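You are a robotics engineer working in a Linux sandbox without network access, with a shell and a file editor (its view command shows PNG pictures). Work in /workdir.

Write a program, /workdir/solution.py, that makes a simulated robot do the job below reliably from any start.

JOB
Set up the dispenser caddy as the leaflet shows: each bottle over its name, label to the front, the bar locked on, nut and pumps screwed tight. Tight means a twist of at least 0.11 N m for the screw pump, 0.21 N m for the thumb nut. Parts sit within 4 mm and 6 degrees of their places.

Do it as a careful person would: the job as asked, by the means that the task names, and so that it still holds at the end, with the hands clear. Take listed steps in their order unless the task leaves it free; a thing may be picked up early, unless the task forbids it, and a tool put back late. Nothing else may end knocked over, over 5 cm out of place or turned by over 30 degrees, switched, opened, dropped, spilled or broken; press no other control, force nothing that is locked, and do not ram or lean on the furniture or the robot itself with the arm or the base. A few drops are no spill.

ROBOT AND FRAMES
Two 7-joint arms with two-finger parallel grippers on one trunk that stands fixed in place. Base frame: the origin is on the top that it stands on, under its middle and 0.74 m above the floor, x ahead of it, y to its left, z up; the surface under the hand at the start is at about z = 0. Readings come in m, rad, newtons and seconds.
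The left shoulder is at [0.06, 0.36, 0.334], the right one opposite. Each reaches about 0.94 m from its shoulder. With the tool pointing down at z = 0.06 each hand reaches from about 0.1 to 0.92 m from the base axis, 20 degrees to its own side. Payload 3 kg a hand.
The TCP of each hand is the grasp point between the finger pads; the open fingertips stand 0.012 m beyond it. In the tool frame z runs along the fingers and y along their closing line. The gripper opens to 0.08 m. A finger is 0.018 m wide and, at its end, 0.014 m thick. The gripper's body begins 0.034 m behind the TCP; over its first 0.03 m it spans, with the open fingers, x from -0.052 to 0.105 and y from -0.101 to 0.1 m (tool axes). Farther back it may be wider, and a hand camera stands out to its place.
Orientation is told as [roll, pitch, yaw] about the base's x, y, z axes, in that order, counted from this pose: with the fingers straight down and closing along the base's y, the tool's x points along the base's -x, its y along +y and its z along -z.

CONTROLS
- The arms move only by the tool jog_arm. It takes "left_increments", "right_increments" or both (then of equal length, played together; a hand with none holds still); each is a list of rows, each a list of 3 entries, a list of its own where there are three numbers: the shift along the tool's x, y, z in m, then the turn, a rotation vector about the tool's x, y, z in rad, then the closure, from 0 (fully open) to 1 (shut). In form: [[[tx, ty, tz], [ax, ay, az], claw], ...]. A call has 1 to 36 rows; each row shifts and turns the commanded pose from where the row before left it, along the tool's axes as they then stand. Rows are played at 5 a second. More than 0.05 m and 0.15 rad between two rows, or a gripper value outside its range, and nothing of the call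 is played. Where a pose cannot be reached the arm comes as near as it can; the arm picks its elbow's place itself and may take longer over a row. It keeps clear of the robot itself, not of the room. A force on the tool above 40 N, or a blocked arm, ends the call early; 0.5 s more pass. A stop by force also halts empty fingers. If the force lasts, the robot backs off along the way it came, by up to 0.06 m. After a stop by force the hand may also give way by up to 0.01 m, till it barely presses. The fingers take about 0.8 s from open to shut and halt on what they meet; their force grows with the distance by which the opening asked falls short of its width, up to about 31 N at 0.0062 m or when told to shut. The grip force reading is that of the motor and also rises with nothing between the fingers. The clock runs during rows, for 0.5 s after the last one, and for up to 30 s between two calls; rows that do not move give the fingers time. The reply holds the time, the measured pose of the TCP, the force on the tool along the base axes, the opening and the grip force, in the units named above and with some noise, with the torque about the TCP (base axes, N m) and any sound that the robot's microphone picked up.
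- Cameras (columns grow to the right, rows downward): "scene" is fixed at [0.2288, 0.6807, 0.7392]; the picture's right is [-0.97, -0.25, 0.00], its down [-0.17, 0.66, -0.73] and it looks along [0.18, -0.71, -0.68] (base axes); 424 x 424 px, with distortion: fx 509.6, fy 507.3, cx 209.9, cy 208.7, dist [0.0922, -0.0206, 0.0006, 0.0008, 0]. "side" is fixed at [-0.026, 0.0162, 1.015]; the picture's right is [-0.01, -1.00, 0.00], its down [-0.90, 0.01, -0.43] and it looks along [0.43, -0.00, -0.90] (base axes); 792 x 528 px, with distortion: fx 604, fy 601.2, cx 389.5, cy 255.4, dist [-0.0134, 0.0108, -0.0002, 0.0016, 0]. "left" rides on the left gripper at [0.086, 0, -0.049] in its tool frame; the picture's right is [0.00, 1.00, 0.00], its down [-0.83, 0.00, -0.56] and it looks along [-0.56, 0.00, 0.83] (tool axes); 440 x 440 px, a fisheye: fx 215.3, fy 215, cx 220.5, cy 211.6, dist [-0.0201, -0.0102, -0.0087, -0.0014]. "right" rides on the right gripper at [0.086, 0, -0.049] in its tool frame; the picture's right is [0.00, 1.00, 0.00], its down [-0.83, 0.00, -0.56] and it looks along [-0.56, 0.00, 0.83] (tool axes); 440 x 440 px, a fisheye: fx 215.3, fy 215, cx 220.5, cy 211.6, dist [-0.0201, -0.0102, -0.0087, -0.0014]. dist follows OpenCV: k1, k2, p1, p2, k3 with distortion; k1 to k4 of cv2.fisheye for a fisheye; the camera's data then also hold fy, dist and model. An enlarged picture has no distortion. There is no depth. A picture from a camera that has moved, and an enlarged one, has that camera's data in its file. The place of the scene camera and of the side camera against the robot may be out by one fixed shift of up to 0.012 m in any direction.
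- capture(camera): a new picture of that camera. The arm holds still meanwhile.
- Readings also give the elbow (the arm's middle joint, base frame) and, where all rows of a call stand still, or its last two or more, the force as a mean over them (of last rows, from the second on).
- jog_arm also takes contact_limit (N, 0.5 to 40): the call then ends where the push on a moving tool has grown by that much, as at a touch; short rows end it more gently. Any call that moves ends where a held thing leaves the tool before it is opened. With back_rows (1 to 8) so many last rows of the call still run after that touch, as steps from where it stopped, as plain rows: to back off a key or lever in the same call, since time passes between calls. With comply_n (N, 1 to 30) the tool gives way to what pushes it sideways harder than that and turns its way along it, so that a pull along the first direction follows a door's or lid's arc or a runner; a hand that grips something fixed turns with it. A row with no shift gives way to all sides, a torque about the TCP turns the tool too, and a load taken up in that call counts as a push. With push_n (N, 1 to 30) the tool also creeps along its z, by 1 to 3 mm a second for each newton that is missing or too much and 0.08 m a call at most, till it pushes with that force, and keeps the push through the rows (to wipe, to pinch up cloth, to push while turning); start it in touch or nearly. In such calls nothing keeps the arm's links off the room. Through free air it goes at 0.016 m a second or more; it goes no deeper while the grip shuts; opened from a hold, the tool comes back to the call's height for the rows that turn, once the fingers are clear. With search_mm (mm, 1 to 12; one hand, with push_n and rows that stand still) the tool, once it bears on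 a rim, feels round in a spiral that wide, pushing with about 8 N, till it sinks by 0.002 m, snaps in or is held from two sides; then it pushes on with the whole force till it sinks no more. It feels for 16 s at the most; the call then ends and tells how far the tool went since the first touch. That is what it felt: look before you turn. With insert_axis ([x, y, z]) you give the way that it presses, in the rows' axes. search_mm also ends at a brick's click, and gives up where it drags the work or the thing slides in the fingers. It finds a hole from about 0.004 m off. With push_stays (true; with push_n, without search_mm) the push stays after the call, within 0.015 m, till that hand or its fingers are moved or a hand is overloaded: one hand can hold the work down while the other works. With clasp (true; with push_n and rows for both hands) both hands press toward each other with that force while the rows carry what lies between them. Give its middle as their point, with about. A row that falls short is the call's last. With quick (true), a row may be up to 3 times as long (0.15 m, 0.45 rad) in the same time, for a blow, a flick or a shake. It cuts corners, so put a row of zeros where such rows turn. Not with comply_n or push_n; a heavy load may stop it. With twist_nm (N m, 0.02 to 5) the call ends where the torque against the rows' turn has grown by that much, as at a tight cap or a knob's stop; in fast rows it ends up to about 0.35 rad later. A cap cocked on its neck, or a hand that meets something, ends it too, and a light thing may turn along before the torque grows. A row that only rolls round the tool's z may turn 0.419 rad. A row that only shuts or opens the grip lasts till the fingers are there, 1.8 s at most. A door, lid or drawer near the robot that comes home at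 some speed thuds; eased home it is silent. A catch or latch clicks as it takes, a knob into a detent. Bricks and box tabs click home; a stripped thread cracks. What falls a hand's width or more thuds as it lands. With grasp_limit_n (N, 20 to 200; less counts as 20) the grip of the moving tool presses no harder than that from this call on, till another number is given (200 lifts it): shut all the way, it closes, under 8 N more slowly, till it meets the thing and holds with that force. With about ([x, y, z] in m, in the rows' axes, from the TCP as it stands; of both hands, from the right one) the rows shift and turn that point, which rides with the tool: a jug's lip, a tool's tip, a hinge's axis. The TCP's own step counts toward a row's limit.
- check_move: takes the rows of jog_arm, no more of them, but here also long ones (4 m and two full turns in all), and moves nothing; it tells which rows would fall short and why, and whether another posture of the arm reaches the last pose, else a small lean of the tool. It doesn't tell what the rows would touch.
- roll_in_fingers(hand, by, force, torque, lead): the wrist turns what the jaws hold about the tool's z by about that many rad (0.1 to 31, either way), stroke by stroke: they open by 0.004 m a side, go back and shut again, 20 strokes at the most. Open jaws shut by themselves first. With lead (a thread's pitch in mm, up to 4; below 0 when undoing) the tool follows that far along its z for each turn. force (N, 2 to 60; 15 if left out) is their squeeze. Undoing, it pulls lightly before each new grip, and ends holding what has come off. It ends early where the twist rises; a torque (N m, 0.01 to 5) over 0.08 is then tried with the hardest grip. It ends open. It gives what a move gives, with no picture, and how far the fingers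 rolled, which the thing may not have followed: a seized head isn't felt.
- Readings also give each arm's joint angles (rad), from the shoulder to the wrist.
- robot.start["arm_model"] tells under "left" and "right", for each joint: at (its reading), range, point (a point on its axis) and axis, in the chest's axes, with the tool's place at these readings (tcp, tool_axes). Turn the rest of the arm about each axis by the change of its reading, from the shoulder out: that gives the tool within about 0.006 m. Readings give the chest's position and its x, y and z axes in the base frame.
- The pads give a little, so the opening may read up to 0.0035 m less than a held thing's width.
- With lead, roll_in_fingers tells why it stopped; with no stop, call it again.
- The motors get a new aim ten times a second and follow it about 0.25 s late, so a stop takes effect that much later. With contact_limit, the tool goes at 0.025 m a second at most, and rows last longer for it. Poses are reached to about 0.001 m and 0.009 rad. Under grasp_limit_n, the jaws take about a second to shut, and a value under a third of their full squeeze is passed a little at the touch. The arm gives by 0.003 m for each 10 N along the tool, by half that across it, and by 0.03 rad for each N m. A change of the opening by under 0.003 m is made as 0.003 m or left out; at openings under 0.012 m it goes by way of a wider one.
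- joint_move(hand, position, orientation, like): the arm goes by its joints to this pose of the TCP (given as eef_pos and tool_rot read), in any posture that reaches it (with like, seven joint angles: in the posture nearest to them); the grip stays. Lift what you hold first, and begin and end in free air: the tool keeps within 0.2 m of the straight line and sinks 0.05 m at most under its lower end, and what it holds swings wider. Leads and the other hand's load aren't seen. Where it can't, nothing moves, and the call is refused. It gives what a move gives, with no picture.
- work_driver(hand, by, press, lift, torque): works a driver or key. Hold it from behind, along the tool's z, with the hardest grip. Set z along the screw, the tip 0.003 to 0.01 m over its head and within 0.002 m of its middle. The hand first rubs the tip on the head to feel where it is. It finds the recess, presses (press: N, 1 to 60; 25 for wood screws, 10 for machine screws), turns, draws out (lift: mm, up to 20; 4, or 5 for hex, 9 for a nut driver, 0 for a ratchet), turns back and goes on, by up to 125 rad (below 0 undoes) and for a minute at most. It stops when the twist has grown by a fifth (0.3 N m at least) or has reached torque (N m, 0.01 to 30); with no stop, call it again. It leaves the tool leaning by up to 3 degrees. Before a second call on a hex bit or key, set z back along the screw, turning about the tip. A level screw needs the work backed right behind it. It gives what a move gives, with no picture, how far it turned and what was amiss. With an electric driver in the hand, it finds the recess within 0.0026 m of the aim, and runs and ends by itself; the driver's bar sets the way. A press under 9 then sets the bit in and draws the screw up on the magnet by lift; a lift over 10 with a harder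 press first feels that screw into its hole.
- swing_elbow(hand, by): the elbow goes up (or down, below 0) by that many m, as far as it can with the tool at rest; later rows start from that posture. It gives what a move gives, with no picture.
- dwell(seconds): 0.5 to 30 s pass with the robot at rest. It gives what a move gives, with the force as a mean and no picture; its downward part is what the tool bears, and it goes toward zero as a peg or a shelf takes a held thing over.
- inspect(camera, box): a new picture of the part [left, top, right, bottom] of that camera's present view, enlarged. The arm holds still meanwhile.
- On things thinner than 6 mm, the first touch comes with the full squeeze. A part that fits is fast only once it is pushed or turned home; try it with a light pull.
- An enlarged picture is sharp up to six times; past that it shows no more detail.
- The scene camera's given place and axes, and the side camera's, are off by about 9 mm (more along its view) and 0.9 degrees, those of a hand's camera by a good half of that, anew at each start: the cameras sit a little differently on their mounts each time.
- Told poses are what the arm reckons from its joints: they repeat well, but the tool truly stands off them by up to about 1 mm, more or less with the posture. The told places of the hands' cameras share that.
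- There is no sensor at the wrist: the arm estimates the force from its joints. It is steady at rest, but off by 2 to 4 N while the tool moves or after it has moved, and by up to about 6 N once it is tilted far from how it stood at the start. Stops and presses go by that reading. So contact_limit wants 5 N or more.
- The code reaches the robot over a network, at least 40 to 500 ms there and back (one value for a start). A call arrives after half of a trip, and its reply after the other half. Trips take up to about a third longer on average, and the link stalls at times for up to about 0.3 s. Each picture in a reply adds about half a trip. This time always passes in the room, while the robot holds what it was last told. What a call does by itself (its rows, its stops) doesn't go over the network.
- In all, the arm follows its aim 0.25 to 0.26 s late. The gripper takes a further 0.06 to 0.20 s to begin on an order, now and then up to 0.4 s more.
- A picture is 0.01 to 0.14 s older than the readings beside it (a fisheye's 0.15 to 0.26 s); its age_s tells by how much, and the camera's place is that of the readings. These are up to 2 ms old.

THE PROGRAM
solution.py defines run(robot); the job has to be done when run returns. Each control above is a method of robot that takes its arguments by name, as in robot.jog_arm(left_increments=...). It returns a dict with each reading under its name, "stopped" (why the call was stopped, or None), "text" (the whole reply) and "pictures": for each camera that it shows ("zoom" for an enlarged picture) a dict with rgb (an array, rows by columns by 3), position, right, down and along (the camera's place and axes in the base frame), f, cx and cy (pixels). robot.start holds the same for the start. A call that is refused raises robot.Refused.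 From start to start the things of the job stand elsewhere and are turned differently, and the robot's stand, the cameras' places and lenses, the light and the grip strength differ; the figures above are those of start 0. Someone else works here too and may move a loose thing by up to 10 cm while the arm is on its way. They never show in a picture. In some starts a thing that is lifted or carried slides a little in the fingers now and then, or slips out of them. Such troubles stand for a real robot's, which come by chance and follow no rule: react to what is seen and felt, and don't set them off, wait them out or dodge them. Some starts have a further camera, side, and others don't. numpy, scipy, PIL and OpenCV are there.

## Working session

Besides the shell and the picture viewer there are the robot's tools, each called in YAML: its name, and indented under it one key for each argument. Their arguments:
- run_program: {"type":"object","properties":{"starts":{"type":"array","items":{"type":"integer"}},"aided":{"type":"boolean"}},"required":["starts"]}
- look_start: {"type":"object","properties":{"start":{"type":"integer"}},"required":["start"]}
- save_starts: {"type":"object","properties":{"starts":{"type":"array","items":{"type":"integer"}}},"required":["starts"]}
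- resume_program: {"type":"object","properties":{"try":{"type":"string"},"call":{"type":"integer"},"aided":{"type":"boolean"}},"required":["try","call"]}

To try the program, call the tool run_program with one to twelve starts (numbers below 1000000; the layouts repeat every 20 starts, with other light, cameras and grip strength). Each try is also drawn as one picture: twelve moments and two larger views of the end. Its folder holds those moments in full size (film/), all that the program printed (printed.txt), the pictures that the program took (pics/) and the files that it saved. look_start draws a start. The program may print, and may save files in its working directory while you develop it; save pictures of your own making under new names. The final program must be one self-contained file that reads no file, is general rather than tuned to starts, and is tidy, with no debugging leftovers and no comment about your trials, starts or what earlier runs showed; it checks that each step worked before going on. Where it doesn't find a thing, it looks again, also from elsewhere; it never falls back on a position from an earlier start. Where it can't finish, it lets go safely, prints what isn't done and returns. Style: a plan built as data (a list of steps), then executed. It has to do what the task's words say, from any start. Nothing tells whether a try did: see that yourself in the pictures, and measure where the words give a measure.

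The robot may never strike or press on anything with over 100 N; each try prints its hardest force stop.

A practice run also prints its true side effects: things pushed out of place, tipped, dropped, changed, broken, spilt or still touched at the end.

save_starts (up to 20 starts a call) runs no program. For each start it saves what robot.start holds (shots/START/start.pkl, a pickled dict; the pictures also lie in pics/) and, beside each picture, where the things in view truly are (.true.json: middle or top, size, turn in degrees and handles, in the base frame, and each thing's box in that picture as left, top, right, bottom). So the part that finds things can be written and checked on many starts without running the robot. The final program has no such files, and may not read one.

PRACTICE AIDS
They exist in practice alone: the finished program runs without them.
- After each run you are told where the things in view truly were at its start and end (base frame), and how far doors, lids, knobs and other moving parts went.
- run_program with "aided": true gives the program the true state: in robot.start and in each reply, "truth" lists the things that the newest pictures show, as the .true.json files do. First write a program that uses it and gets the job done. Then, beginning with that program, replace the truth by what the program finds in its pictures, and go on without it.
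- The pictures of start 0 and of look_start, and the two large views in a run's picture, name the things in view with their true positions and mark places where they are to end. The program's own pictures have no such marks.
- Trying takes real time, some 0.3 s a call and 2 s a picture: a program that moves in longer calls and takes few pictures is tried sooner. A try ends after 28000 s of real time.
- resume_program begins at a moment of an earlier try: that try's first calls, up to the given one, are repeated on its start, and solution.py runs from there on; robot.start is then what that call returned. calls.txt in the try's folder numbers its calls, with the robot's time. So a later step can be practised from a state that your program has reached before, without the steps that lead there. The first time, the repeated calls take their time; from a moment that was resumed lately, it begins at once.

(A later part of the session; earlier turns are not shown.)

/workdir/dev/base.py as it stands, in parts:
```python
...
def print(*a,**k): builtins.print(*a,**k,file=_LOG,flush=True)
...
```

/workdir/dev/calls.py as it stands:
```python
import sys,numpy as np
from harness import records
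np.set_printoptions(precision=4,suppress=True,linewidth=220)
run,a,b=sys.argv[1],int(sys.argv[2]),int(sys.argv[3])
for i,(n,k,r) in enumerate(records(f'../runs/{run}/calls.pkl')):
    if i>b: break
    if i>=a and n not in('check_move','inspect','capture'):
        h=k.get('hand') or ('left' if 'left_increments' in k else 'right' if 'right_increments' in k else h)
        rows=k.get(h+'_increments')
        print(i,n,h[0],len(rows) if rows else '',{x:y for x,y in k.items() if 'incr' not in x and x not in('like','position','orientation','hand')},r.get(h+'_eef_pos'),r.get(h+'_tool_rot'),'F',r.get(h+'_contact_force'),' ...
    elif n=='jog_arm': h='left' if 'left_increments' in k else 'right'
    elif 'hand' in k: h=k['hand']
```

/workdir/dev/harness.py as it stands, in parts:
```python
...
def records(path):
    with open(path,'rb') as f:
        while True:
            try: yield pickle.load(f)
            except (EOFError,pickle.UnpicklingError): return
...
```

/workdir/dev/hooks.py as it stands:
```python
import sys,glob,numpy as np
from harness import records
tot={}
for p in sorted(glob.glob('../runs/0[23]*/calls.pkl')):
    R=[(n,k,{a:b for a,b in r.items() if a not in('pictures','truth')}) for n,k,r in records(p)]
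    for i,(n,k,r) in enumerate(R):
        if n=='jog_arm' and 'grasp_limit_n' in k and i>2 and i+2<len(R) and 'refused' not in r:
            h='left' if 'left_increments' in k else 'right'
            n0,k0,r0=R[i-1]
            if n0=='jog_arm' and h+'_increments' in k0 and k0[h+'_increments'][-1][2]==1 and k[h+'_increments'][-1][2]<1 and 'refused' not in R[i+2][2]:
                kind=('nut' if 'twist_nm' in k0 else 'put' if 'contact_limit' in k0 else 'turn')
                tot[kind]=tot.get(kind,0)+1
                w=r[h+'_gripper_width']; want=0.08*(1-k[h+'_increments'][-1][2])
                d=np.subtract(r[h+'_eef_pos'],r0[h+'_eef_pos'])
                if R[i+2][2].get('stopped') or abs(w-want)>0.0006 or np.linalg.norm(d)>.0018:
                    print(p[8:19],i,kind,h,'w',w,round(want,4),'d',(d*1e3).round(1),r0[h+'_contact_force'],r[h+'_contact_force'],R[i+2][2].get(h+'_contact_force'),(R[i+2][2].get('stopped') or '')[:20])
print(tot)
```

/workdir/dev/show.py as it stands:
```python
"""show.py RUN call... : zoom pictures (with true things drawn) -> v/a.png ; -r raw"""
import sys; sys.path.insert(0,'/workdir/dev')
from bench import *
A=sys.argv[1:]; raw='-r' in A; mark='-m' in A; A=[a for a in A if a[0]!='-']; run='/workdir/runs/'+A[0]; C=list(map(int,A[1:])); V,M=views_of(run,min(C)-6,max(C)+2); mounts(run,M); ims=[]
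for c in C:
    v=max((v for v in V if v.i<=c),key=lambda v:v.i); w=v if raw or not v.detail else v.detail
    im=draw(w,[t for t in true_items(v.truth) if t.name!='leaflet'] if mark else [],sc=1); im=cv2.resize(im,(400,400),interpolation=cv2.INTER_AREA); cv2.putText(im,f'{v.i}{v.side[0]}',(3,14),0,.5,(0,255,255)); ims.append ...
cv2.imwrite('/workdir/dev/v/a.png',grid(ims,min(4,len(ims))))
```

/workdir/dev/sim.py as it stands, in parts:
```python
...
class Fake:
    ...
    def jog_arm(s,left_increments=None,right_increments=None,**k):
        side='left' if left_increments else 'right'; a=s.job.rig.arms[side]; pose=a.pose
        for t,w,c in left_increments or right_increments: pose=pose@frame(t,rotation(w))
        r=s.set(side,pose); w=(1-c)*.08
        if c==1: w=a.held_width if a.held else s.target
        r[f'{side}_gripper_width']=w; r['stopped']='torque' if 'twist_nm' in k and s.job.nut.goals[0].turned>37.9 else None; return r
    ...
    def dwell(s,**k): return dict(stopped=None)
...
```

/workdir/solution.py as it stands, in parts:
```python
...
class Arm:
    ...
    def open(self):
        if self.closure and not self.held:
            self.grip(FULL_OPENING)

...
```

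```bash
cd /workdir && cat src/d_find.py; cd dev; OMP_NUM_THREADS=1 python3 show.py 036_start35 374 381 425 433 -m
```

```text
# ---------------------------------------------------------- finding things


def freedom(shift, turn, axes=np.eye(3)):
    """How far a thing may be off along and about some axes; a single number counts for all three."""
    return np.kron(np.eye(2), axes) * np.r_[np.ones(3) * shift, np.ones(3) * turn]


RESTING = freedom((0.005, 0.005, 0), (0, 0, 0.15))
LOOSE = freedom(0.005, 0.15)
SEATED = freedom((0.0007, 0.0007, 0), (0, 0, 0.02))
THREADED = freedom((0.0007, 0.0007, 0.003), (0, 0, 0.2))


@dataclass
class Scene:
    """The things that there are, and where the table ends; walls stand at its right and back."""
    members: list
    left: float = 0.85
    right: float = -0.85
    back: float = 0.78

    @property
    def things(self):
        return [thing for thing in self.members if thing.pose is not None]

    def without(self, *things):
        return replace(self, members=[thing for thing in self.members if thing not in things])

    def on_table(self, points, margin=0.0):
        x, y = points[..., 0], points[..., 1]
        return (x > margin - 0.04) & (x < self.back - margin) & (y > self.right + margin) & (y < self.left - margin)

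    def props_up(self, points):
        return any(thing.shape.distance(apply(inverse(thing.pose), points)).min() < 0.004 for thing in self.things)

    def find_sides(self, views):
        xs, ys = np.arange(0.2, 0.45, 0.004), np.arange(-0.85, 0.85, 0.004)
        grid = np.stack(np.meshgrid(xs, ys, 0, indexing='ij'), -1)[:, :, 0]
        votes = np.zeros(grid.shape[:2])
        for view in views:
            seen = view.sees(grid.reshape(-1, 3), self.things).reshape(votes.shape)
            votes += seen * (sample(view.materials['table'], view.project(grid)) - 0.55)
        across = np.cumsum(votes.sum(0))
        self.right, self.left = ys[across.argmin()], ys[across.argmax()]


@dataclass
class Fit:
    pose: np.ndarray = None
    score: float = 0.0      # what the picture gains by the thing
    support: float = -1.0   # the same per area: from 1 down to -1, where its place is plainly empty
    match: float = 0.0      # the share of its silhouette that has the right colour
    outline: float = 0.0    # the share of its outline that lies on edges
    information: np.ndarray = None

    @property
    def merit(self):
        return (max(self.score, 0) + 1e-4 * self.good) * (0.2 + self.outline)

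    @property
    def fair(self):
        """Enough to believe in a thing wherever it turns up."""
        return self.support > 0.1 and self.match > 0.42 and self.outline > 0.33

    @property
    def present(self):
        """Enough to believe in a thing that was expected here."""
        return self.fair or self.outline > 0.38 and self.match * self.outline > 0.22

    @property
    def good(self):
        return self.support > -0.15 and self.match > 0.65 and self.outline > 0.52


class Evidence:
    """What some views say about a shape near a place."""

    def __init__(self, shape, centre, views, scene, reach=0.03):
        self.shape, self.centre, self.views, self.scene = shape, centre, views, scene
        size = 96 if shape.radius < 0.08 else 176
        self.windows = [Window(view, scene, shape.colours, centre, shape.radius + reach, size) for view in views]

    def rate(self, pose):
        score, right, area = np.sum([window.tally(self.shape, pose) for window in self.windows], 0)
        return Fit(pose, score, score / (area + 5e-5), (right + 3e-5) / (area + 5e-5))

    def climb(self, pose, play, rounds=14):
        """Improve a silhouette by random steps that shrink; the columns of play span the first steps."""
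        random, best = np.random.default_rng(0), self.rate(pose)
        for scale in np.geomspace(1, 0.1, rounds):
            for step in scale * random.normal(size=(16, 6)) * (random.random((16, 6)) < 0.6) @ play.T:
                trial = self.rate(nudged(best.pose, step, apply(best.pose, self.shape.middle)))
                best = trial if trial.score > best.score else best
        return best

    def sharpen(self, pose, play):
        """Fit the shape by its edges."""
        thing = Thing(self.shape, pose)
        outline, information = fit_edges(thing, self.views, self.scene, play)
        if self.shape.turned:
            thing.pose = frame(thing.pose[:3, 3], rotation(turn_onto(pose[:3, 2], thing.pose[:3, 2])) @ pose[:3, :3])
        return replace(self.rate(thing.pose), outline=outline, information=information)

    def settle(self, pose, play):
        """Fit the shape, which is about at a pose: by its edges alone, and by its silhouette first."""
        fits = [self.sharpen(start, play) for start in (pose, self.climb(pose, play, 8).pose)]
        return max(fits, key=lambda fit: fit.outline + 0.15 * fit.support - 8 * separation(pose, fit.pose)[0])

    def follow(self, pose, plays):
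        """Fit the shape with the least of some ever wider plays that it needs."""
        best = self.sharpen(pose, plays[0])
        for play in plays[1:]:
            if best.outline < 0.75:
                best = max(best, self.settle(pose, play), key=lambda fit: fit.outline + 0.15 * fit.match + 0.06 * (fit is best))
        return best


def evidence_on(item, views, scene):
    return Evidence(item.shape, item.middle, views, scene.without(item))


def best_of(item, poses, views, scene, play):
    """The fits of the most promising of some poses of an item, and of its twins."""
    known, rated, near_by = [], [], 0.01 + 0.3 * item.shape.radius
    for pose in poses:
        middle = apply(pose, item.shape.middle)
        near = [evidence for evidence in known if np.linalg.norm(evidence.centre - middle) < near_by]
        if not near and len(known) < 6:
            known.append(Evidence(item.shape, middle, views, scene, near_by + 0.025))
            near = known[-1:]
        if near:
            rated.append((near[0].rate(pose), near[0]))
    if not rated:
        return []
    rated.sort(key=lambda pair: -pair[0].score)
    as_given = [evidence.sharpen(fit.pose, play) for fit, evidence in rated[:2]]
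    for keep, rounds in ((12, 4), (3, 12)):
        rated = [(evidence.climb(fit.pose, play, rounds), evidence) for fit, evidence in rated[:keep]]
        rated.sort(key=lambda pair: -pair[0].score)
    best, evidence = rated[0]
    twins = [best.pose @ twin for twin in item.twins]
    twins = [evidence.climb(pose, play, 4) for pose in twins if lowest(item.shape, pose) > -0.008]
    return as_given + [evidence.settle(fit.pose, play) for fit in [best] + sorted(twins, key=lambda fit: -fit.score)[:3]]


def locate(item, hints, views, scene):
    """The best fit of an item: as hinted by poses and their play, resting anywhere, or else in any pose at all."""
    def searches():
        yield from hints
        yield seeds(item.shape, item.rests, views, scene), RESTING
        if item.grips:
            yield seeds(item.shape, [], views, scene), LOOSE

    best = Fit()
    for poses, play in searches():
        for fit in best_of(item, poses, views, scene, play):
            doubted = play is LOOSE and (fit.outline < best.outline + 0.05 or lowest(item.shape, fit.pose) < -0.002)
            if fit.merit > best.merit and not doubted:
                best = fit
        if best.good:
            break
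    if item.grips and best.pose is not None:
        middle = apply(best.pose, item.shape.middle)
        for rest in item.rests if item.shape.turned and middle[2] < 0.03 else ():
            poses = [spin(yaw * Z) @ rest for yaw in angles(8)]
            poses = [shifted(pose, (middle - apply(pose, item.shape.middle)) * (1, 1, 0)) for pose in poses]
            best = max([best] + best_of(item, poses, views, scene, RESTING), key=lambda fit: fit.merit)
        free = Evidence(item.shape, middle, views, scene).settle(best.pose, LOOSE)
        if (free.outline > best.outline + 0.08 and lowest(item.shape, free.pose) > -0.002
                and np.dot(separation(free.pose, best.pose), (1, 0.03)) > 0.003
                and scene.props_up(apply(free.pose, item.shape.skin))):
            return free
    return best


BLANK, LETTERED = 0.007, 0.016


def label_faces(bottle):
    """For each face of a bottle: a grid of points where a label would be, and the way that the face looks."""
    grid = np.stack(np.meshgrid(np.arange(*LABEL[0], 0.0004), -BOTTLE_HALF, np.arange(*LABEL[1], 0.0004)), -1)[0]
    return [(apply(bottle.pose @ turn, grid), -(bottle.pose @ turn)[:3, 1]) for turn in bottle.same]


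def lettering(face, view, scene):
    """How strongly a face shows level lines of print, or None where the view does not show it well."""
    grid, outward = face
    seen = view.detail.sees(grid[::4, ::4].reshape(-1, 3), scene.things)
    if seen.mean() < 0.97 or outward @ unit(view.eye - grid.mean((0, 1))) < 0.3:
        return None
    bands = np.log(sample(view.detail.rgb.mean(2), view.detail.project(grid)) + 20).mean(0)
    for _ in range(2):
        bands = bands - gaussian_filter1d(bands, 7)
    return np.abs(gaussian_filter1d(bands, 2)[6:-6]).mean()


def read_label(bottle, views, scene):
    """Turn a bottle's pose so that its front is the labelled face; returns whether that face is known."""
    patterns = []
    for face in label_faces(bottle):
        seen = [value for value in (lettering(face, view, scene) for view in views) if value is not None]
        patterns.append(max(seen, default=(BLANK + LETTERED) / 2))
    bottle.pose = bottle.pose @ bottle.same[np.argmax(patterns)]
    return sum(value > LETTERED for value in patterns) == 1 or sum(value > BLANK for value in patterns) == 1


def calibrate(camera, item, views, scene):
    """Correct a camera's mount until its views agree on where an item stands; returns how far they still differ."""
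    def unpack(values):
        return nudged(frame(), values[:6], 0 * Z), nudged(start, np.r_[values[6:8], 0, 0, 0, values[8]], start[:3, 3])

    def misfits(values):
        error, pose = unpack(values)
        return [step_between(pose, told @ error @ seen, apply(pose, item.shape.middle)) for told, seen, _ in sightings]

    def residuals(values):
        weighted = [weight @ misfit for (_, _, weight), misfit in zip(sightings, misfits(values))]
        return np.concatenate(weighted + [values[:6] / np.repeat((0.005, 0.01), 3)])

    for play in [RESTING] + [freedom(0.004, 0.02)] * 3 + [freedom(0.002, 0.015)] * 2:
        start, sightings = item.pose, []
        for view in views:
            fit = evidence_on(item, [view], scene).settle(start, play)
            doubt = np.linalg.inv(fit.information + np.eye(6)) + np.diag(np.repeat((0.0005, 0.003), 3) ** 2)
            if play is RESTING:
                doubt += np.diag(np.repeat((0.002, 0.03), 3) ** 2)
            sightings.append((view.told, inverse(view.pose) @ fit.pose, np.linalg.inv(np.linalg.cholesky(doubt))))
        values = least_squares(residuals, np.zeros(9), x_scale=0.01, loss='soft_l1').x
        camera.error, item.pose = unpack(values)
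    return max(np.linalg.norm(misfit[:3]) for misfit in misfits(values))
```

View /workdir/dev/v/a.png

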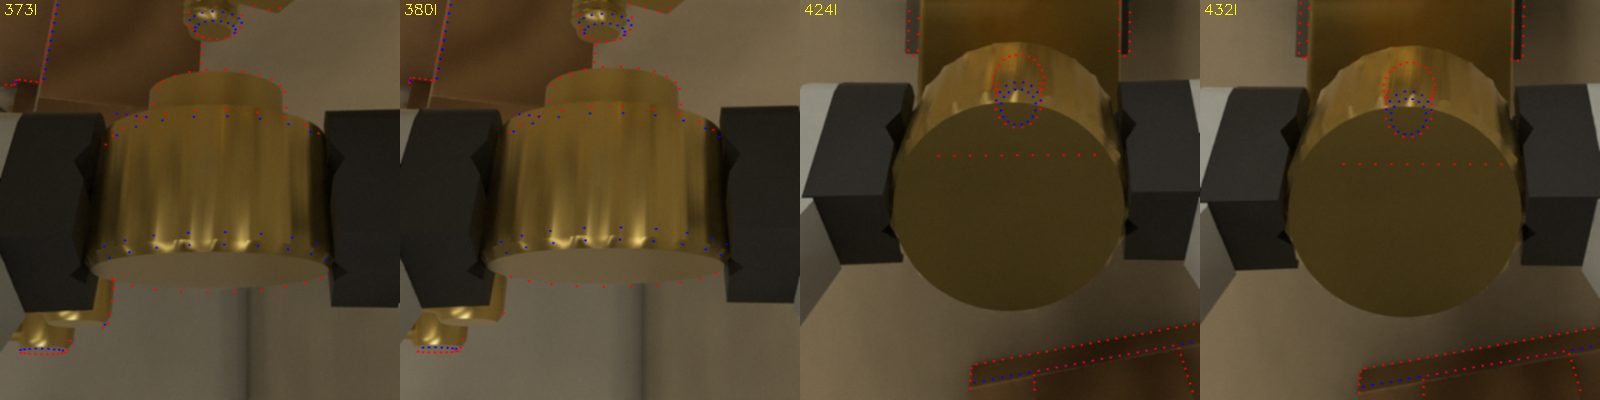

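```bash
cd /workdir
cat > dev/exp_unstick.py <<'EOF'
import numpy as np
def run(robot):
    name=open('/workdir/dev/exp.txt').read().split()
    H='left'; C=[1-0.0404/0.08]
    def show(t,r): print(t,r[H+'_eef_pos'],r[H+'_tool_rot'],'F',r[H+'_contact_force'],'Tz',r[H+'_wrist_torque'][2],'w',r[H+'_gripper_width'],r[H+'_finger_force'],(r.get('stopped') or '')[:16])
    def mv(t,d=(0,0,0),a=(0,0,0),n=1,**k):
        r=robot.jog_arm(**{H+'_increments':[[[x/n for x in d],[x/n for x in a],C[0]]]*n},**k); show(t,r); return r
    def grip(w,f=200):
        C[0]=1-w/0.08; mv('grip',grasp_limit_n=f)
    show('start',robot.start)
    for w in name:
        k,*v=w.split(':'); v=[float(x) for x in v]
        if k=='shut': grip(0,v[0])
        if k=='open': grip(v[0])
        if k=='roll': mv(w,a=(0,0,v[0]),n=int(abs(v[0])/.05)+1)
        if k=='pitch': mv(w,a=(0,v[0],0),n=int(abs(v[0])/.05)+1)
        if k=='mv': mv(w,d=v,n=int(np.linalg.norm(v)/.003)+1)
        if k=='up': mv(w,d=(0,0,-v[0]),n=int(v[0]/.005)+1,contact_limit=12)
EOF
cp dev/exp_unstick.py solution.py; echo "shut:20 open:0.0404 up:0.03" > dev/exp.txt
```

```text
(no output)
```

resume_program:
  try: "036_start25"
  call: 527
  aided: true

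```text
start 25: the program ran to its end; ended at 895 s after 3 calls; force stops 0; side effects: pd nut is still touched; picture: runs/037_start25/film.png
truly, at the start (base frame, m): dispenser caddy middle [0.406, 0.103, 0.059], turned -115.0 degrees; shampoo bottle middle [0.426, 0.505, 0.056], turned -61.0 degrees; conditioner bottle middle [0.265, 0.299, 0.056], turned -105.0 degrees; body wash bottle middle [0.487, 0.325, 0.056], turned 164.0 degrees; locking bar middle [0.216, 0.111, 0.015], turned -110.0 degrees; screw pump middle [0.452, -0.093, 0.076], turned -109.0 degrees; screw pump middle [0.439, -0.156, 0.076], turned -101.0 degrees; screw pump middle [0.382, -0.359, 0.011], turned 83.0 degrees; thumb nut middle [0.188, -0.054, 0.011], turned -73.0 degrees; pump stand middle [0.448, -0.158, 0.047], turned -101.0 degrees; leaflet middle [0.637, 0.085, 0.133], turned -93.0 degrees
truly, at the end (base frame, m): dispenser caddy middle [0.401, 0.099, 0.062], turned -112.0 degrees; shampoo bottle middle [0.436, 0.189, 0.065], turned -112.0 degrees; conditioner bottle middle [0.41, 0.125, 0.066], turned -112.0 degrees; body wash bottle middle [0.385, 0.06, 0.067], turned -111.0 degrees; locking bar middle [0.401, 0.098, 0.104], turned -112.0 degrees; screw pump middle [0.452, -0.093, 0.076], turned -109.0 degrees; screw pump middle [0.439, -0.156, 0.076], turned -101.0 degrees; screw pump middle [0.382, -0.359, 0.011], turned 83.0 degrees; thumb nut middle [0.36, -0.004, 0.123], turned 10.0 degrees; pump stand middle [0.448, -0.158, 0.047], turned -101.0 degrees; bar rest middle [0.215, 0.105, 0.006], turned -110.0 degrees; leaflet middle [0.637, 0.085, 0.133], turned -93.0 degrees
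start [0.358, 0.0037, 0.1208] [0.005, 0.007, -3.135] F [0.0, 7.0, 2.0] Tz -0.04 w 0.0392 0.0 
grip [0.3566, 0.0002, 0.1206] [0.003, 0.007, -3.138] F [-1.1, -3.4, 1.2] Tz -0.16 w 0.0294 19.7 
grip [0.3577, 0.0036, 0.1206] [0.005, 0.007, -3.136] F [-0.7, 5.9, 1.9] Tz -0.02 w 0.0392 0.1 
up:0.03 [0.3592, 0.0018, 0.1254] [0.007, -0.003, -3.136] F [-0.5, -3.3, -6.2] Tz -0.12 w 0.0406 1.3 stopped in row 4
```

```bash
cd /workdir && echo "roll:-0.2 roll:-0.2 roll:-0.2 up:0.03" > dev/exp.txt
```

```text
(no output)
```

resume_program:
  try: "036_start25"
  call: 527
  aided: true

```text
start 25: the program ran to its end; ended at 897 s after 4 calls; force stops 0; side effects: pd nut is still touched; picture: runs/038_start25/film.png
truly, at the start (base frame, m): dispenser caddy middle [0.406, 0.103, 0.059], turned -115.0 degrees; shampoo bottle middle [0.426, 0.505, 0.056], turned -61.0 degrees; conditioner bottle middle [0.265, 0.299, 0.056], turned -105.0 degrees; body wash bottle middle [0.487, 0.325, 0.056], turned 164.0 degrees; locking bar middle [0.216, 0.111, 0.015], turned -110.0 degrees; screw pump middle [0.452, -0.093, 0.076], turned -109.0 degrees; screw pump middle [0.439, -0.156, 0.076], turned -101.0 degrees; screw pump middle [0.382, -0.359, 0.011], turned 83.0 degrees; thumb nut middle [0.188, -0.054, 0.011], turned -73.0 degrees; pump stand middle [0.448, -0.158, 0.047], turned -101.0 degrees; leaflet middle [0.637, 0.085, 0.133], turned -93.0 degrees
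truly, at the end (base frame, m): dispenser caddy middle [0.405, 0.1, 0.061], turned -112.0 degrees; shampoo bottle middle [0.441, 0.189, 0.064], turned -112.0 degrees; conditioner bottle middle [0.414, 0.125, 0.065], turned -112.0 degrees; body wash bottle middle [0.388, 0.061, 0.066], turned -112.0 degrees; locking bar middle [0.404, 0.098, 0.103], turned -112.0 degrees; screw pump middle [0.452, -0.093, 0.076], turned -109.0 degrees; screw pump middle [0.439, -0.156, 0.076], turned -101.0 degrees; screw pump middle [0.382, -0.359, 0.011], turned 83.0 degrees; thumb nut middle [0.363, -0.003, 0.121], turned 44.0 degrees; pump stand middle [0.448, -0.158, 0.047], turned -101.0 degrees; bar rest middle [0.215, 0.105, 0.006], turned -110.0 degrees; leaflet middle [0.637, 0.085, 0.133], turned -93.0 degrees
start [0.358, 0.0037, 0.1208] [0.005, 0.007, -3.135] F [0.0, 7.0, 2.0] Tz -0.04 w 0.0392 0.0 
roll:-0.2 [0.3588, 0.0028, 0.121] [0.003, -0.007, -2.943] F [-3.8, 1.9, 0.7] Tz -0.18 w 0.0398 0.1 
roll:-0.2 [0.3587, 0.0019, 0.1211] [0.0, -0.009, -2.747] F [-3.3, 1.4, 1.4] Tz -0.22 w 0.0398 0.1 
roll:-0.2 [0.3582, 0.001, 0.1213] [0.002, -0.007, -2.548] F [-4.6, -1.7, 2.3] Tz -0.2 w 0.04 0.0 
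up:0.03 [0.3587, 0.001, 0.1238] [0.007, -0.004, -2.546] F [-2.1, -5.3, -4.9] Tz -0.19 w 0.0406 1.2 stopped in row 4
```

```bash
cd /workdir && echo "mv:0:0:0.003 mv:0:0:0.003 mv:0:0:0.003 mv:0:0:-0.009 up:0.03" > dev/exp.txt
```

```text
(no output)
```

resume_program:
  try: "036_start25"
  call: 527
  aided: true

```text
start 25: the program ran to its end; ended at 897 s after 5 calls; force stops 0; side effects: pd nut is still touched; picture: runs/039_start25/film.png
truly, at the start (base frame, m): dispenser caddy middle [0.406, 0.103, 0.059], turned -115.0 degrees; shampoo bottle middle [0.426, 0.505, 0.056], turned -61.0 degrees; conditioner bottle middle [0.265, 0.299, 0.056], turned -105.0 degrees; body wash bottle middle [0.487, 0.325, 0.056], turned 164.0 degrees; locking bar middle [0.216, 0.111, 0.015], turned -110.0 degrees; screw pump middle [0.452, -0.093, 0.076], turned -109.0 degrees; screw pump middle [0.439, -0.156, 0.076], turned -101.0 degrees; screw pump middle [0.382, -0.359, 0.011], turned 83.0 degrees; thumb nut middle [0.188, -0.054, 0.011], turned -73.0 degrees; pump stand middle [0.448, -0.158, 0.047], turned -101.0 degrees; leaflet middle [0.637, 0.085, 0.133], turned -93.0 degrees
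truly, at the end (base frame, m): dispenser caddy middle [0.403, 0.1, 0.059], turned -113.0 degrees; shampoo bottle middle [0.44, 0.189, 0.064], turned -113.0 degrees; conditioner bottle middle [0.413, 0.125, 0.064], turned -113.0 degrees; body wash bottle middle [0.386, 0.061, 0.064], turned -113.0 degrees; locking bar middle [0.403, 0.098, 0.101], turned -113.0 degrees; screw pump middle [0.452, -0.093, 0.076], turned -109.0 degrees; screw pump middle [0.439, -0.156, 0.076], turned -101.0 degrees; screw pump middle [0.382, -0.359, 0.011], turned 83.0 degrees; thumb nut middle [0.36, -0.003, 0.118], turned 10.0 degrees; pump stand middle [0.448, -0.158, 0.047], turned -101.0 degrees; bar rest middle [0.215, 0.105, 0.006], turned -110.0 degrees; leaflet middle [0.637, 0.085, 0.133], turned -93.0 degrees
start [0.358, 0.0037, 0.1208] [0.005, 0.007, -3.135] F [0.0, 7.0, 2.0] Tz -0.04 w 0.0392 0.0 
mv:0:0:0.003 [0.3594, 0.003, 0.1208] [0.009, -0.005, 3.14] F [-3.4, 7.1, 11.1] Tz -0.15 w 0.0392 0.1 
mv:0:0:0.003 [0.3603, 0.0024, 0.1208] [0.014, -0.009, 3.14] F [-5.1, 10.1, 21.4] Tz -0.02 w 0.0389 0.1 
mv:0:0:0.003 [0.3604, 0.0022, 0.1206] [0.019, -0.007, 3.14] F [-6.9, 11.1, 31.0] Tz -0.1 w 0.0386 0.2 
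mv:0:0:-0.009 [0.3599, 0.0031, 0.121] [0.003, -0.007, 3.14] F [-1.7, 5.4, 3.7] Tz -0.14 w 0.0395 0.2 
up:0.03 [0.3592, 0.0024, 0.1204] [0.002, 0.0, 3.138] F [-1.7, -3.4, -5.0] Tz -0.13 w 0.0406 1.7 stopped in row 3
```

```bash
cd /workdir && echo "mv:0.008:0:0 mv:0.008:0:0 mv:-0.016:0:0 mv:-0.008:0:0 mv:-0.008:0:0 mv:0.016:0:0 up:0.03" > dev/exp.txt
```

```text
(no output)
```

resume_program:
  try: "036_start25"
  call: 527
  aided: true

```text
start 25: the program ran to its end; ended at 901 s after 7 calls; force stops 0; side effects: pd nut is still touched; picture: runs/040_start25/film.png
truly, at the start (base frame, m): dispenser caddy middle [0.406, 0.103, 0.059], turned -115.0 degrees; shampoo bottle middle [0.426, 0.505, 0.056], turned -61.0 degrees; conditioner bottle middle [0.265, 0.299, 0.056], turned -105.0 degrees; body wash bottle middle [0.487, 0.325, 0.056], turned 164.0 degrees; locking bar middle [0.216, 0.111, 0.015], turned -110.0 degrees; screw pump middle [0.452, -0.093, 0.076], turned -109.0 degrees; screw pump middle [0.439, -0.156, 0.076], turned -101.0 degrees; screw pump middle [0.382, -0.359, 0.011], turned 83.0 degrees; thumb nut middle [0.188, -0.054, 0.011], turned -73.0 degrees; pump stand middle [0.448, -0.158, 0.047], turned -101.0 degrees; leaflet middle [0.637, 0.085, 0.133], turned -93.0 degrees
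truly, at the end (base frame, m): dispenser caddy middle [0.403, 0.097, 0.062], turned -113.0 degrees; shampoo bottle middle [0.44, 0.186, 0.065], turned -113.0 degrees; conditioner bottle middle [0.413, 0.122, 0.066], turned -113.0 degrees; body wash bottle middle [0.386, 0.058, 0.068], turned -113.0 degrees; locking bar middle [0.402, 0.096, 0.104], turned -113.0 degrees; screw pump middle [0.452, -0.093, 0.076], turned -109.0 degrees; screw pump middle [0.439, -0.156, 0.076], turned -101.0 degrees; screw pump middle [0.382, -0.359, 0.011], turned 83.0 degrees; thumb nut middle [0.36, -0.004, 0.124], turned 10.0 degrees; pump stand middle [0.448, -0.158, 0.047], turned -101.0 degrees; bar rest middle [0.215, 0.105, 0.006], turned -110.0 degrees; leaflet middle [0.637, 0.085, 0.133], turned -93.0 degrees
start [0.358, 0.0037, 0.1208] [0.005, 0.007, -3.135] F [0.0, 7.0, 2.0] Tz -0.04 w 0.0392 0.0 
mv:0.008:0:0 [0.3643, 0.0013, 0.1218] [0.003, -0.024, 3.135] F [-10.0, 1.2, 8.1] Tz -0.19 w 0.04 0.1 
mv:0.008:0:0 [0.3738, -0.0001, 0.1208] [0.005, -0.005, 3.14] F [-5.9, -4.5, 0.4] Tz -0.16 w 0.0409 2.0 
mv:-0.016:0:0 [0.3621, 0.0028, 0.1207] [0.006, 0.005, -3.136] F [5.6, 1.4, 0.1] Tz -0.06 w 0.04 0.0 
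mv:-0.008:0:0 [0.3545, 0.0029, 0.1206] [0.003, 0.007, -3.136] F [6.0, 1.9, -1.0] Tz -0.13 w 0.0398 0.1 
mv:-0.008:0:0 [0.3464, 0.0033, 0.1205] [0.003, 0.005, -3.137] F [8.1, 2.1, -0.9] Tz -0.18 w 0.0398 0.0 
mv:0.016:0:0 [0.3578, -0.0, 0.1207] [0.003, 0.0, 3.14] F [-5.6, -6.9, 0.2] Tz -0.23 w 0.0412 2.9 
up:0.03 [0.3588, 0.0011, 0.1268] [0.009, -0.001, -3.141] F [0.3, -5.7, -7.7] Tz -0.14 w 0.0409 1.9 stopped in row 4
```

```bash
cd /workdir && cat >> dev/exp_unstick.py <<'EOF'
        if k=='tilt': mv(w,a=(v[0],0,0),n=int(abs(v[0])/.05)+1)
EOF
cp dev/exp_unstick.py solution.py; echo "mv:0:0:0.006 open:0.05 open:0.06 open:0.0404 mv:0:0:-0.006 pitch:0.1 pitch:-0.2 pitch:0.1 tilt:0.1 tilt:-0.2 tilt:0.1 up:0.03" > dev/exp.txt
```

```text
(no output)
```

resume_program:
  try: "036_start25"
  call: 527
  aided: true

```text
start 25: the program ran to its end; ended at 909 s after 12 calls; force stops 0; side effects: pd nut is still touched; picture: runs/041_start25/film.png
truly, at the start (base frame, m): dispenser caddy middle [0.406, 0.103, 0.059], turned -115.0 degrees; shampoo bottle middle [0.426, 0.505, 0.056], turned -61.0 degrees; conditioner bottle middle [0.265, 0.299, 0.056], turned -105.0 degrees; body wash bottle middle [0.487, 0.325, 0.056], turned 164.0 degrees; locking bar middle [0.216, 0.111, 0.015], turned -110.0 degrees; screw pump middle [0.452, -0.093, 0.076], turned -109.0 degrees; screw pump middle [0.439, -0.156, 0.076], turned -101.0 degrees; screw pump middle [0.382, -0.359, 0.011], turned 83.0 degrees; thumb nut middle [0.188, -0.054, 0.011], turned -73.0 degrees; pump stand middle [0.448, -0.158, 0.047], turned -101.0 degrees; leaflet middle [0.637, 0.085, 0.133], turned -93.0 degrees
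truly, at the end (base frame, m): dispenser caddy middle [0.398, 0.097, 0.066], turned -111.0 degrees; shampoo bottle middle [0.432, 0.187, 0.065], turned -111.0 degrees; conditioner bottle middle [0.407, 0.122, 0.069], turned -111.0 degrees; body wash bottle middle [0.383, 0.057, 0.073], turned -111.0 degrees; locking bar middle [0.398, 0.096, 0.108], turned -111.0 degrees; screw pump middle [0.452, -0.093, 0.076], turned -109.0 degrees; screw pump middle [0.439, -0.156, 0.076], turned -101.0 degrees; screw pump middle [0.382, -0.359, 0.011], turned 83.0 degrees; thumb nut middle [0.36, -0.005, 0.13], turned 10.0 degrees; pump stand middle [0.448, -0.158, 0.047], turned -101.0 degrees; bar rest middle [0.215, 0.105, 0.006], turned -110.0 degrees; leaflet middle [0.637, 0.085, 0.133], turned -93.0 degrees
start [0.358, 0.0037, 0.1208] [0.005, 0.007, -3.135] F [0.0, 7.0, 2.0] Tz -0.04 w 0.0392 0.0 
mv:0:0:0.006 [0.3598, 0.0026, 0.1208] [0.014, -0.007, 3.14] F [-4.6, 10.1, 21.1] Tz -0.18 w 0.0386 0.1 
grip [0.3587, 0.0057, 0.1201] [0.019, 0.005, 3.142] F [0.7, 7.8, 0.3] Tz -0.16 w 0.0487 0.0 
grip [0.3591, 0.0079, 0.12] [0.021, 0.009, -3.14] F [1.0, 7.4, 1.3] Tz -0.18 w 0.0585 0.0 
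grip [0.3583, 0.0033, 0.1202] [0.021, 0.009, 3.14] F [-0.6, -6.6, -0.6] Tz -0.17 w 0.0417 3.1 
mv:0:0:-0.006 [0.3589, 0.0024, 0.1207] [0.009, 0.004, 3.138] F [-3.3, 2.4, 3.0] Tz -0.14 w 0.0403 0.1 
pitch:0.1 [0.3584, 0.0025, 0.1205] [0.007, 0.063, -3.14] F [-1.5, 3.5, 2.7] Tz -0.19 w 0.0398 0.1 
pitch:-0.2 [0.3615, 0.0017, 0.122] [0.005, -0.066, -3.14] F [6.1, -1.6, -2.4] Tz -0.08 w 0.0406 0.2 
pitch:0.1 [0.3582, 0.0029, 0.1212] [0.0, -0.012, -3.138] F [-3.6, 5.4, 5.1] Tz -0.22 w 0.0395 0.1 
tilt:0.1 [0.3598, 0.0025, 0.1229] [-0.066, -0.016, -3.135] F [-5.0, 5.2, 7.6] Tz -0.01 w 0.0395 0.1 
tilt:-0.2 [0.3594, 0.0025, 0.1202] [0.075, 0.004, -3.142] F [-2.5, -4.0, -4.9] Tz -0.02 w 0.0409 0.5 
tilt:0.1 [0.3596, 0.002, 0.1205] [0.005, 0.003, -3.14] F [-1.7, -0.6, -1.6] Tz -0.1 w 0.0403 0.0 
up:0.03 [0.3589, 0.0009, 0.1329] [0.016, -0.011, -3.14] F [-1.2, -5.1, -9.0] Tz -0.15 w 0.0412 1.8 stopped in row 6
```

```bash
cd /workdir && echo "mv:0:0:0.007 mv:0.008:0:0 mv:-0.016:0:0 mv:0.008:0:0 mv:0:0:-0.007 up:0.03" > dev/exp.txt; ls runs/036_start25 | head -20; grep -h "side eff" -r runs/036_start25/*.txt | head -3
```

```text
calls.pkl
calls.txt
film
film.png
log.txt
pics
printed.txt
solution.py
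state_103.pkl
state_1059.pkl
state_1073.pkl
state_1115.pkl
state_1166.pkl
state_1209.pkl
state_1317.pkl
state_149.pkl
state_160.pkl
state_221.pkl
state_231.pkl
state_276.pkl
```

resume_program:
  try: "036_start25"
  call: 527
  aided: true

```text
start 25: the program ran to its end; ended at 899 s after 6 calls; force stops 0; side effects: pd nut is still touched; picture: runs/042_start25/film.png
truly, at the start (base frame, m): dispenser caddy middle [0.406, 0.103, 0.059], turned -115.0 degrees; shampoo bottle middle [0.426, 0.505, 0.056], turned -61.0 degrees; conditioner bottle middle [0.265, 0.299, 0.056], turned -105.0 degrees; body wash bottle middle [0.487, 0.325, 0.056], turned 164.0 degrees; locking bar middle [0.216, 0.111, 0.015], turned -110.0 degrees; screw pump middle [0.452, -0.093, 0.076], turned -109.0 degrees; screw pump middle [0.439, -0.156, 0.076], turned -101.0 degrees; screw pump middle [0.382, -0.359, 0.011], turned 83.0 degrees; thumb nut middle [0.188, -0.054, 0.011], turned -73.0 degrees; pump stand middle [0.448, -0.158, 0.047], turned -101.0 degrees; leaflet middle [0.637, 0.085, 0.133], turned -93.0 degrees
truly, at the end (base frame, m): dispenser caddy middle [0.402, 0.099, 0.059], turned -112.0 degrees; shampoo bottle middle [0.439, 0.188, 0.064], turned -113.0 degrees; conditioner bottle middle [0.412, 0.124, 0.064], turned -112.0 degrees; body wash bottle middle [0.386, 0.06, 0.064], turned -112.0 degrees; locking bar middle [0.402, 0.097, 0.101], turned -113.0 degrees; screw pump middle [0.452, -0.093, 0.076], turned -109.0 degrees; screw pump middle [0.439, -0.156, 0.076], turned -101.0 degrees; screw pump middle [0.382, -0.359, 0.011], turned 83.0 degrees; thumb nut middle [0.36, -0.004, 0.118], turned 10.0 degrees; pump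 stand middle [0.448, -0.158, 0.047], turned -101.0 degrees; bar rest middle [0.215, 0.105, 0.006], turned -110.0 degrees; leaflet middle [0.637, 0.085, 0.133], turned -93.0 degrees
start [0.358, 0.0037, 0.1208] [0.005, 0.007, -3.135] F [0.0, 7.0, 2.0] Tz -0.04 w 0.0392 0.0 
mv:0:0:0.007 [0.3599, 0.0026, 0.1208] [0.016, -0.007, 3.14] F [-6.2, 9.6, 23.6] Tz -0.16 w 0.0389 0.1 
mv:0.008:0:0 [0.3654, 0.0005, 0.1215] [0.016, -0.023, 3.136] F [-11.6, 6.3, 26.1] Tz -0.14 w 0.0395 0.1 
mv:-0.016:0:0 [0.3579, 0.0031, 0.1204] [0.013, 0.009, -3.133] F [11.2, 9.1, 17.5] Tz 0.01 w 0.0389 0.0 
mv:0.008:0:0 [0.3596, 0.0026, 0.1207] [0.014, -0.002, -3.14] F [-4.5, 7.8, 22.4] Tz -0.15 w 0.0389 0.1 
mv:0:0:-0.007 [0.3594, 0.003, 0.1209] [0.004, -0.004, -3.14] F [-0.9, 3.8, 3.1] Tz -0.2 w 0.0395 0.1 
up:0.03 [0.3589, 0.0014, 0.121] [0.002, 0.004, -3.14] F [-1.0, -4.3, -4.7] Tz -0.17 w 0.0409 2.4 stopped in row 3
```

```bash
cd /workdir && cat >> dev/exp_unstick.py <<'EOF'
        if k=='wait': r=robot.dwell(seconds=v[0]); print(w,r[H+'_eef_pos'],r[H+'_contact_force'],r[H+'_wrist_torque'])
EOF
cp dev/exp_unstick.py solution.py; echo "shut:200 roll:-0.5 roll:0.5 mv:0:0:0.006 mv:0:0:-0.006 open:0.0404 mv:0:0:-0.02 wait:15 mv:0:0:-0.015 wait:15 roll:-0.4 roll:0.4 mv:0:0:-0.01 wait:15" > dev/exp.txt
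```

```text
(no output)
```

resume_program:
  try: "036_start25"
  call: 527
  aided: true

```text
start 25: the program ran to its end; ended at 960 s after 14 calls; force stops 0; side effects: none; picture: runs/043_start25/film.png
truly, at the start (base frame, m): dispenser caddy middle [0.406, 0.103, 0.059], turned -115.0 degrees; shampoo bottle middle [0.426, 0.505, 0.056], turned -61.0 degrees; conditioner bottle middle [0.265, 0.299, 0.056], turned -105.0 degrees; body wash bottle middle [0.487, 0.325, 0.056], turned 164.0 degrees; locking bar middle [0.216, 0.111, 0.015], turned -110.0 degrees; screw pump middle [0.452, -0.093, 0.076], turned -109.0 degrees; screw pump middle [0.439, -0.156, 0.076], turned -101.0 degrees; screw pump middle [0.382, -0.359, 0.011], turned 83.0 degrees; thumb nut middle [0.188, -0.054, 0.011], turned -73.0 degrees; pump stand middle [0.448, -0.158, 0.047], turned -101.0 degrees; leaflet middle [0.637, 0.085, 0.133], turned -93.0 degrees
truly, at the end (base frame, m): dispenser caddy middle [0.395, 0.098, 0.059], turned -113.0 degrees; shampoo bottle middle [0.433, 0.186, 0.064], turned -114.0 degrees; conditioner bottle middle [0.405, 0.123, 0.064], turned -113.0 degrees; body wash bottle middle [0.377, 0.059, 0.064], turned -113.0 degrees; locking bar middle [0.394, 0.096, 0.101], turned -114.0 degrees; screw pump middle [0.452, -0.093, 0.076], turned -109.0 degrees; screw pump middle [0.439, -0.156, 0.076], turned -101.0 degrees; screw pump middle [0.382, -0.359, 0.011], turned 83.0 degrees; thumb nut middle [0.35, -0.005, 0.118], turned 26.0 degrees; pump stand middle [0.448, -0.158, 0.047], turned -101.0 degrees; bar rest middle [0.215, 0.105, 0.006], turned -110.0 degrees; leaflet middle [0.637, 0.085, 0.133], turned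 -93.0 degrees
start [0.358, 0.0037, 0.1208] [0.005, 0.007, -3.135] F [0.0, 7.0, 2.0] Tz -0.04 w 0.0392 0.0 
grip [0.3563, 0.0004, 0.1206] [0.003, 0.007, -3.138] F [-2.2, -3.8, 0.5] Tz -0.07 w 0.0294 32.9 
roll:-0.5 [0.3582, -0.0001, 0.1208] [0.003, 0.004, -2.646] F [-2.5, -6.7, 1.1] Tz -0.11 w 0.0294 32.8 
roll:0.5 [0.3586, 0.0004, 0.1208] [0.002, 0.001, -3.142] F [-3.4, -7.9, 0.9] Tz -0.16 w 0.0294 33.0 
mv:0:0:0.006 [0.3588, 0.0002, 0.1208] [0.001, 0.002, 3.14] F [-9.4, -0.8, 19.4] Tz -0.05 w 0.0294 33.1 
mv:0:0:-0.006 [0.3585, 0.0004, 0.1207] [0.003, 0.004, 3.14] F [-4.6, -6.9, 0.8] Tz -0.07 w 0.0294 33.3 
grip [0.3585, 0.0029, 0.1204] [0.007, 0.007, -3.14] F [-0.4, 3.7, 2.8] Tz -0.18 w 0.0392 0.1 
mv:0:0:-0.02 [0.3596, 0.0023, 0.1371] [0.021, -0.014, -3.141] F [0.6, -1.5, -13.2] Tz -0.17 w 0.04 0.0 
wait:15 [0.3599, 0.001, 0.141] [1.1, -1.2, 1.0] [0.01, 0.17, -0.09]
mv:0:0:-0.015 [0.36, 0.0021, 0.1563] [0.002, -0.005, -3.14] F [0.9, -2.1, 1.2] Tz -0.17 w 0.0403 0.1 
wait:15 [0.36, 0.002, 0.1563] [0.7, -2.0, 1.2] [0.0, 0.31, -0.17]
roll:-0.4 [0.3598, 0.0019, 0.1561] [0.002, -0.007, -2.735] F [0.2, -0.6, -0.3] Tz -0.1 w 0.0403 0.0 
roll:0.4 [0.3597, 0.0021, 0.1562] [0.0, -0.002, 3.14] F [1.4, -1.6, 0.2] Tz -0.18 w 0.0403 0.1 
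mv:0:0:-0.01 [0.3594, 0.0017, 0.1663] [0.0, -0.002, 3.142] F [1.2, -2.1, -0.3] Tz -0.17 w 0.0403 0.1 
wait:15 [0.3594, 0.0018, 0.1662] [1.1, -2.1, -0.4] [0.07, 0.17, -0.17]
```

```bash
cd /workdir
cd dev; cat nutturn.py; cat > nutend.py <<'EOF'
import sys,numpy as np
from harness import records
for run in sys.argv[1:]:
    R=[(n,k,{a:b for a,b in r.items() if a!='pictures'}) for n,k,r in records(f'../runs/{run}/calls.pkl')]
    idx=[i for i,(n,k,r) in enumerate(R) if 'twist_nm' in k]
    def nut(i,step):
        while 0<=i<len(R):
            T={t['name']:t for t in R[i][2].get('truth') or []} if R[i][0] in('capture',) else {}
            if 'thumb nut' in T and 'dispenser caddy' in T: return T['thumb nut']['yaw'],T['dispenser caddy']['yaw']
            i+=step
        return 0,0
    last=next(i for i in range(idx[-1]+3,len(R)) if R[i][0]=='jog_arm' and R[i-1][0]=='dwell' and R[i-2][0]=='jog_arm' and 'grasp_limit_n' in R[i-2][1] and list(R[i-2][1].values())[0][-1][2]==1)
    print(run)
    for i in idx[-4:]+[last]:
        n,k,r=R[i]; h='left' if 'left_increments' in k else 'right'; r0=R[i-1][2]
        a,b=nut(i,-1),nut(i,1); w=lambda x:(x+180)%360-180
        print('  ',i,'asked %.0f'%np.degrees(sum(x[1][2] for x in k[h+'_increments'])),'hand %.0f'%w(-np.degrees(r[h+'_tool_rot'][2]-r0[h+'_tool_rot'][2])),'nut %.0f'%w(-(b[0]-b[1]-a[0]+a[1])),'caddy %.0f'%w(a[1]-b[1]),'Tz',r0[h+'_wrist_torque'][2],r[h+'_wrist_torque'][2],R[i+1][2][h+'_wrist_torque'][2],'F',r[h+'_finger_force'],'w',r0[h+'_gripper_width'],r[h+'_gripper_width'],bool(r['stopped']))
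EOF
OMP_NUM_THREADS=1 python3 nutend.py 036_start{20,25,26,31,32,34,36}
```

```text
import sys,glob,re
from harness import *
from scipy.spatial.transform import Rotation
for run in sys.argv[1:]:
    L=open(run+'/log.txt').read().split('\n'); a=[int(l[1:5]) for l in L if 'TURN nut' in l]
    if not a: continue
    b=[int(l[1:5]) for l in L if 'done: screw the nut' in l] or [10**9]; out=[]; F=[]
    for i,(n,k,r) in enumerate(records(run+'/calls.pkl')):
        if i>b[0]: break
        if i>=a[0]-3 and r.get('truth'):
            T={t['name']:t for t in r['truth']}
            if 'thumb nut' in T and 'dispenser caddy' in T:
                o=(round((T['thumb nut']['yaw']-T['dispenser caddy']['yaw'])%360),T['thumb nut']['centre'][2],T['dispenser caddy']['yaw'])
                if not out or out[-1]!=o: out.append(o)
        if i>a[0] and n=='dwell': F.append(max(r['left_finger_force'],r['right_finger_force']))
    F=np.array(F); print(run[-11:],out[:1],out[1:][-4:],'diff',(out[0][0]-out[-1][0]+180)%360-180,'F',np.percentile(F[F>8],[10,50,100]) if (F>8).any() else None)
036_start20
   615 asked 180 hand 180 nut -180 caddy 0 Tz -0.04 0.0 -0.05 F 36.2 w 0.0296 0.0296 False
   636 asked 176 hand 176 nut 176 caddy 0 Tz -0.02 0.05 0.07 F 35.7 w 0.0296 0.0296 False
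   657 asked 20 hand 11 nut 10 caddy 0 Tz -0.04 0.09 0.09 F 36.1 w 0.0299 0.0299 True
   677 asked 20 hand 3 nut 2 caddy 0 Tz -0.07 -0.08 0.0 F 35.8 w 0.0299 0.0299 True
   697 asked 17 hand 17 nut 10 caddy 0 Tz -0.1 0.24 -0.02 F 35.8 w 0.0299 0.0296 False
036_start25
   653 asked 180 hand 180 nut -180 caddy 0 Tz 0.09 0.14 0.13 F 33.3 w 0.03 0.03 False
   674 asked 176 hand 176 nut 174 caddy 0 Tz 0.1 0.33 0.27 F 33.1 w 0.0294 0.0294 False
   695 asked 20 hand 18 nut 16 caddy 0 Tz 0.13 -0.29 -0.05 F 33.1 w 0.03 0.03 True
   715 asked 20 hand 0 nut 1 caddy 0 Tz 0.04 -0.19 0.01 F 32.7 w 0.03 0.03 True
   735 asked 17 hand 17 nut 5 caddy 0 Tz 0.18 0.25 -0.07 F 33.2 w 0.03 0.0297 False
036_start26
   888 asked 180 hand 180 nut -180 caddy 0 Tz -0.09 -0.1 -0.1 F 32.9 w 0.0297 0.0297 False
   909 asked 43 hand 43 nut 43 caddy 0 Tz 0.02 0.2 0.06 F 32.7 w 0.0294 0.0291 False
   929 asked 20 hand 6 nut 6 caddy 0 Tz 0.03 0.11 0.13 F 32.8 w 0.0297 0.0297 True
   949 asked 20 hand 3 nut 3 caddy 0 Tz 0.09 0.01 0.02 F 33.2 w 0.0297 0.0297 True
   969 asked 17 hand 17 nut 4 caddy 0 Tz -0.19 0.29 0.05 F 33.0 w 0.0288 0.0297 False
036_start31
   738 asked 175 hand 175 nut 176 caddy 0 Tz 0.04 -0.02 -0.07 F 42.0 w 0.0301 0.0301 False
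   759 asked 20 hand 19 nut 19 caddy 0 Tz 0.0 0.3 0.01 F 42.1 w 0.0301 0.0301 False
   779 asked 20 hand 1 nut 1 caddy 0 Tz -0.02 0.01 0.04 F 42.3 w 0.0297 0.0297 True
   799 asked 20 hand 1 nut 0 caddy 0 Tz 0.04 -0.21 0.01 F 41.7 w 0.0301 0.0297 True
   819 asked 17 hand 16 nut 10 caddy 0 Tz -0.14 0.46 0.07 F 41.9 w 0.0297 0.0297 False
036_start32
   631 asked 176 hand 176 nut 177 caddy 0 Tz 0.12 0.11 -0.02 F 33.9 w 0.0296 0.0295 False
   652 asked 20 hand 20 nut 18 caddy 0 Tz 0.12 0.3 0.14 F 33.4 w 0.0298 0.0298 False
   672 asked 20 hand 4 nut 4 caddy 0 Tz 0.03 0.14 0.12 F 34.1 w 0.03 0.03 True
   692 asked 24 hand 1 nut 2 caddy 0 Tz 0.02 -0.09 0.06 F 34.2 w 0.0295 0.0295 True
   712 asked 17 hand 16 nut 9 caddy 0 Tz 0.15 0.45 0.2 F 34.3 w 0.0298 0.03 False
036_start34
   665 asked 20 hand 20 nut 12 caddy 0 Tz 0.12 0.17 -0.06 F 25.0 w 0.0292 0.0295 False
   685 asked 20 hand 19 nut 5 caddy 0 Tz 0.17 0.47 0.12 F 24.5 w 0.0299 0.0295 False
   705 asked 38 hand 2 nut 1 caddy 0 Tz 0.03 0.05 0.08 F 25.2 w 0.0295 0.0299 True
   725 asked 39 hand 0 nut 1 caddy 0 Tz -0.01 -0.08 0.06 F 25.1 w 0.0299 0.0295 True
   743 asked 17 hand 17 nut 2 caddy 0 Tz 0.1 0.5 0.1 F 25.1 w 0.0295 0.0299 False
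036_start36
   791 asked 180 hand -180 nut -180 caddy 0 Tz 0.06 0.04 -0.02 F 42.4 w 0.0298 0.0298 False
   812 asked 103 hand 103 nut 104 caddy 0 Tz 0.06 0.13 0.02 F 43.1 w 0.029 0.0288 False
   831 asked 20 hand 10 nut 10 caddy 0 Tz 0.01 -0.09 0.12 F 43.3 w 0.0298 0.0298 True
   849 asked 20 hand 1 nut 2 caddy -1 Tz -0.02 -0.05 0.14 F 43.2 w 0.0298 0.0298 True
   869 asked 17 hand 16 nut 10 caddy 1 Tz 0.07 0.8 0.19 F 42.8 w 0.0298 0.0295 False
```

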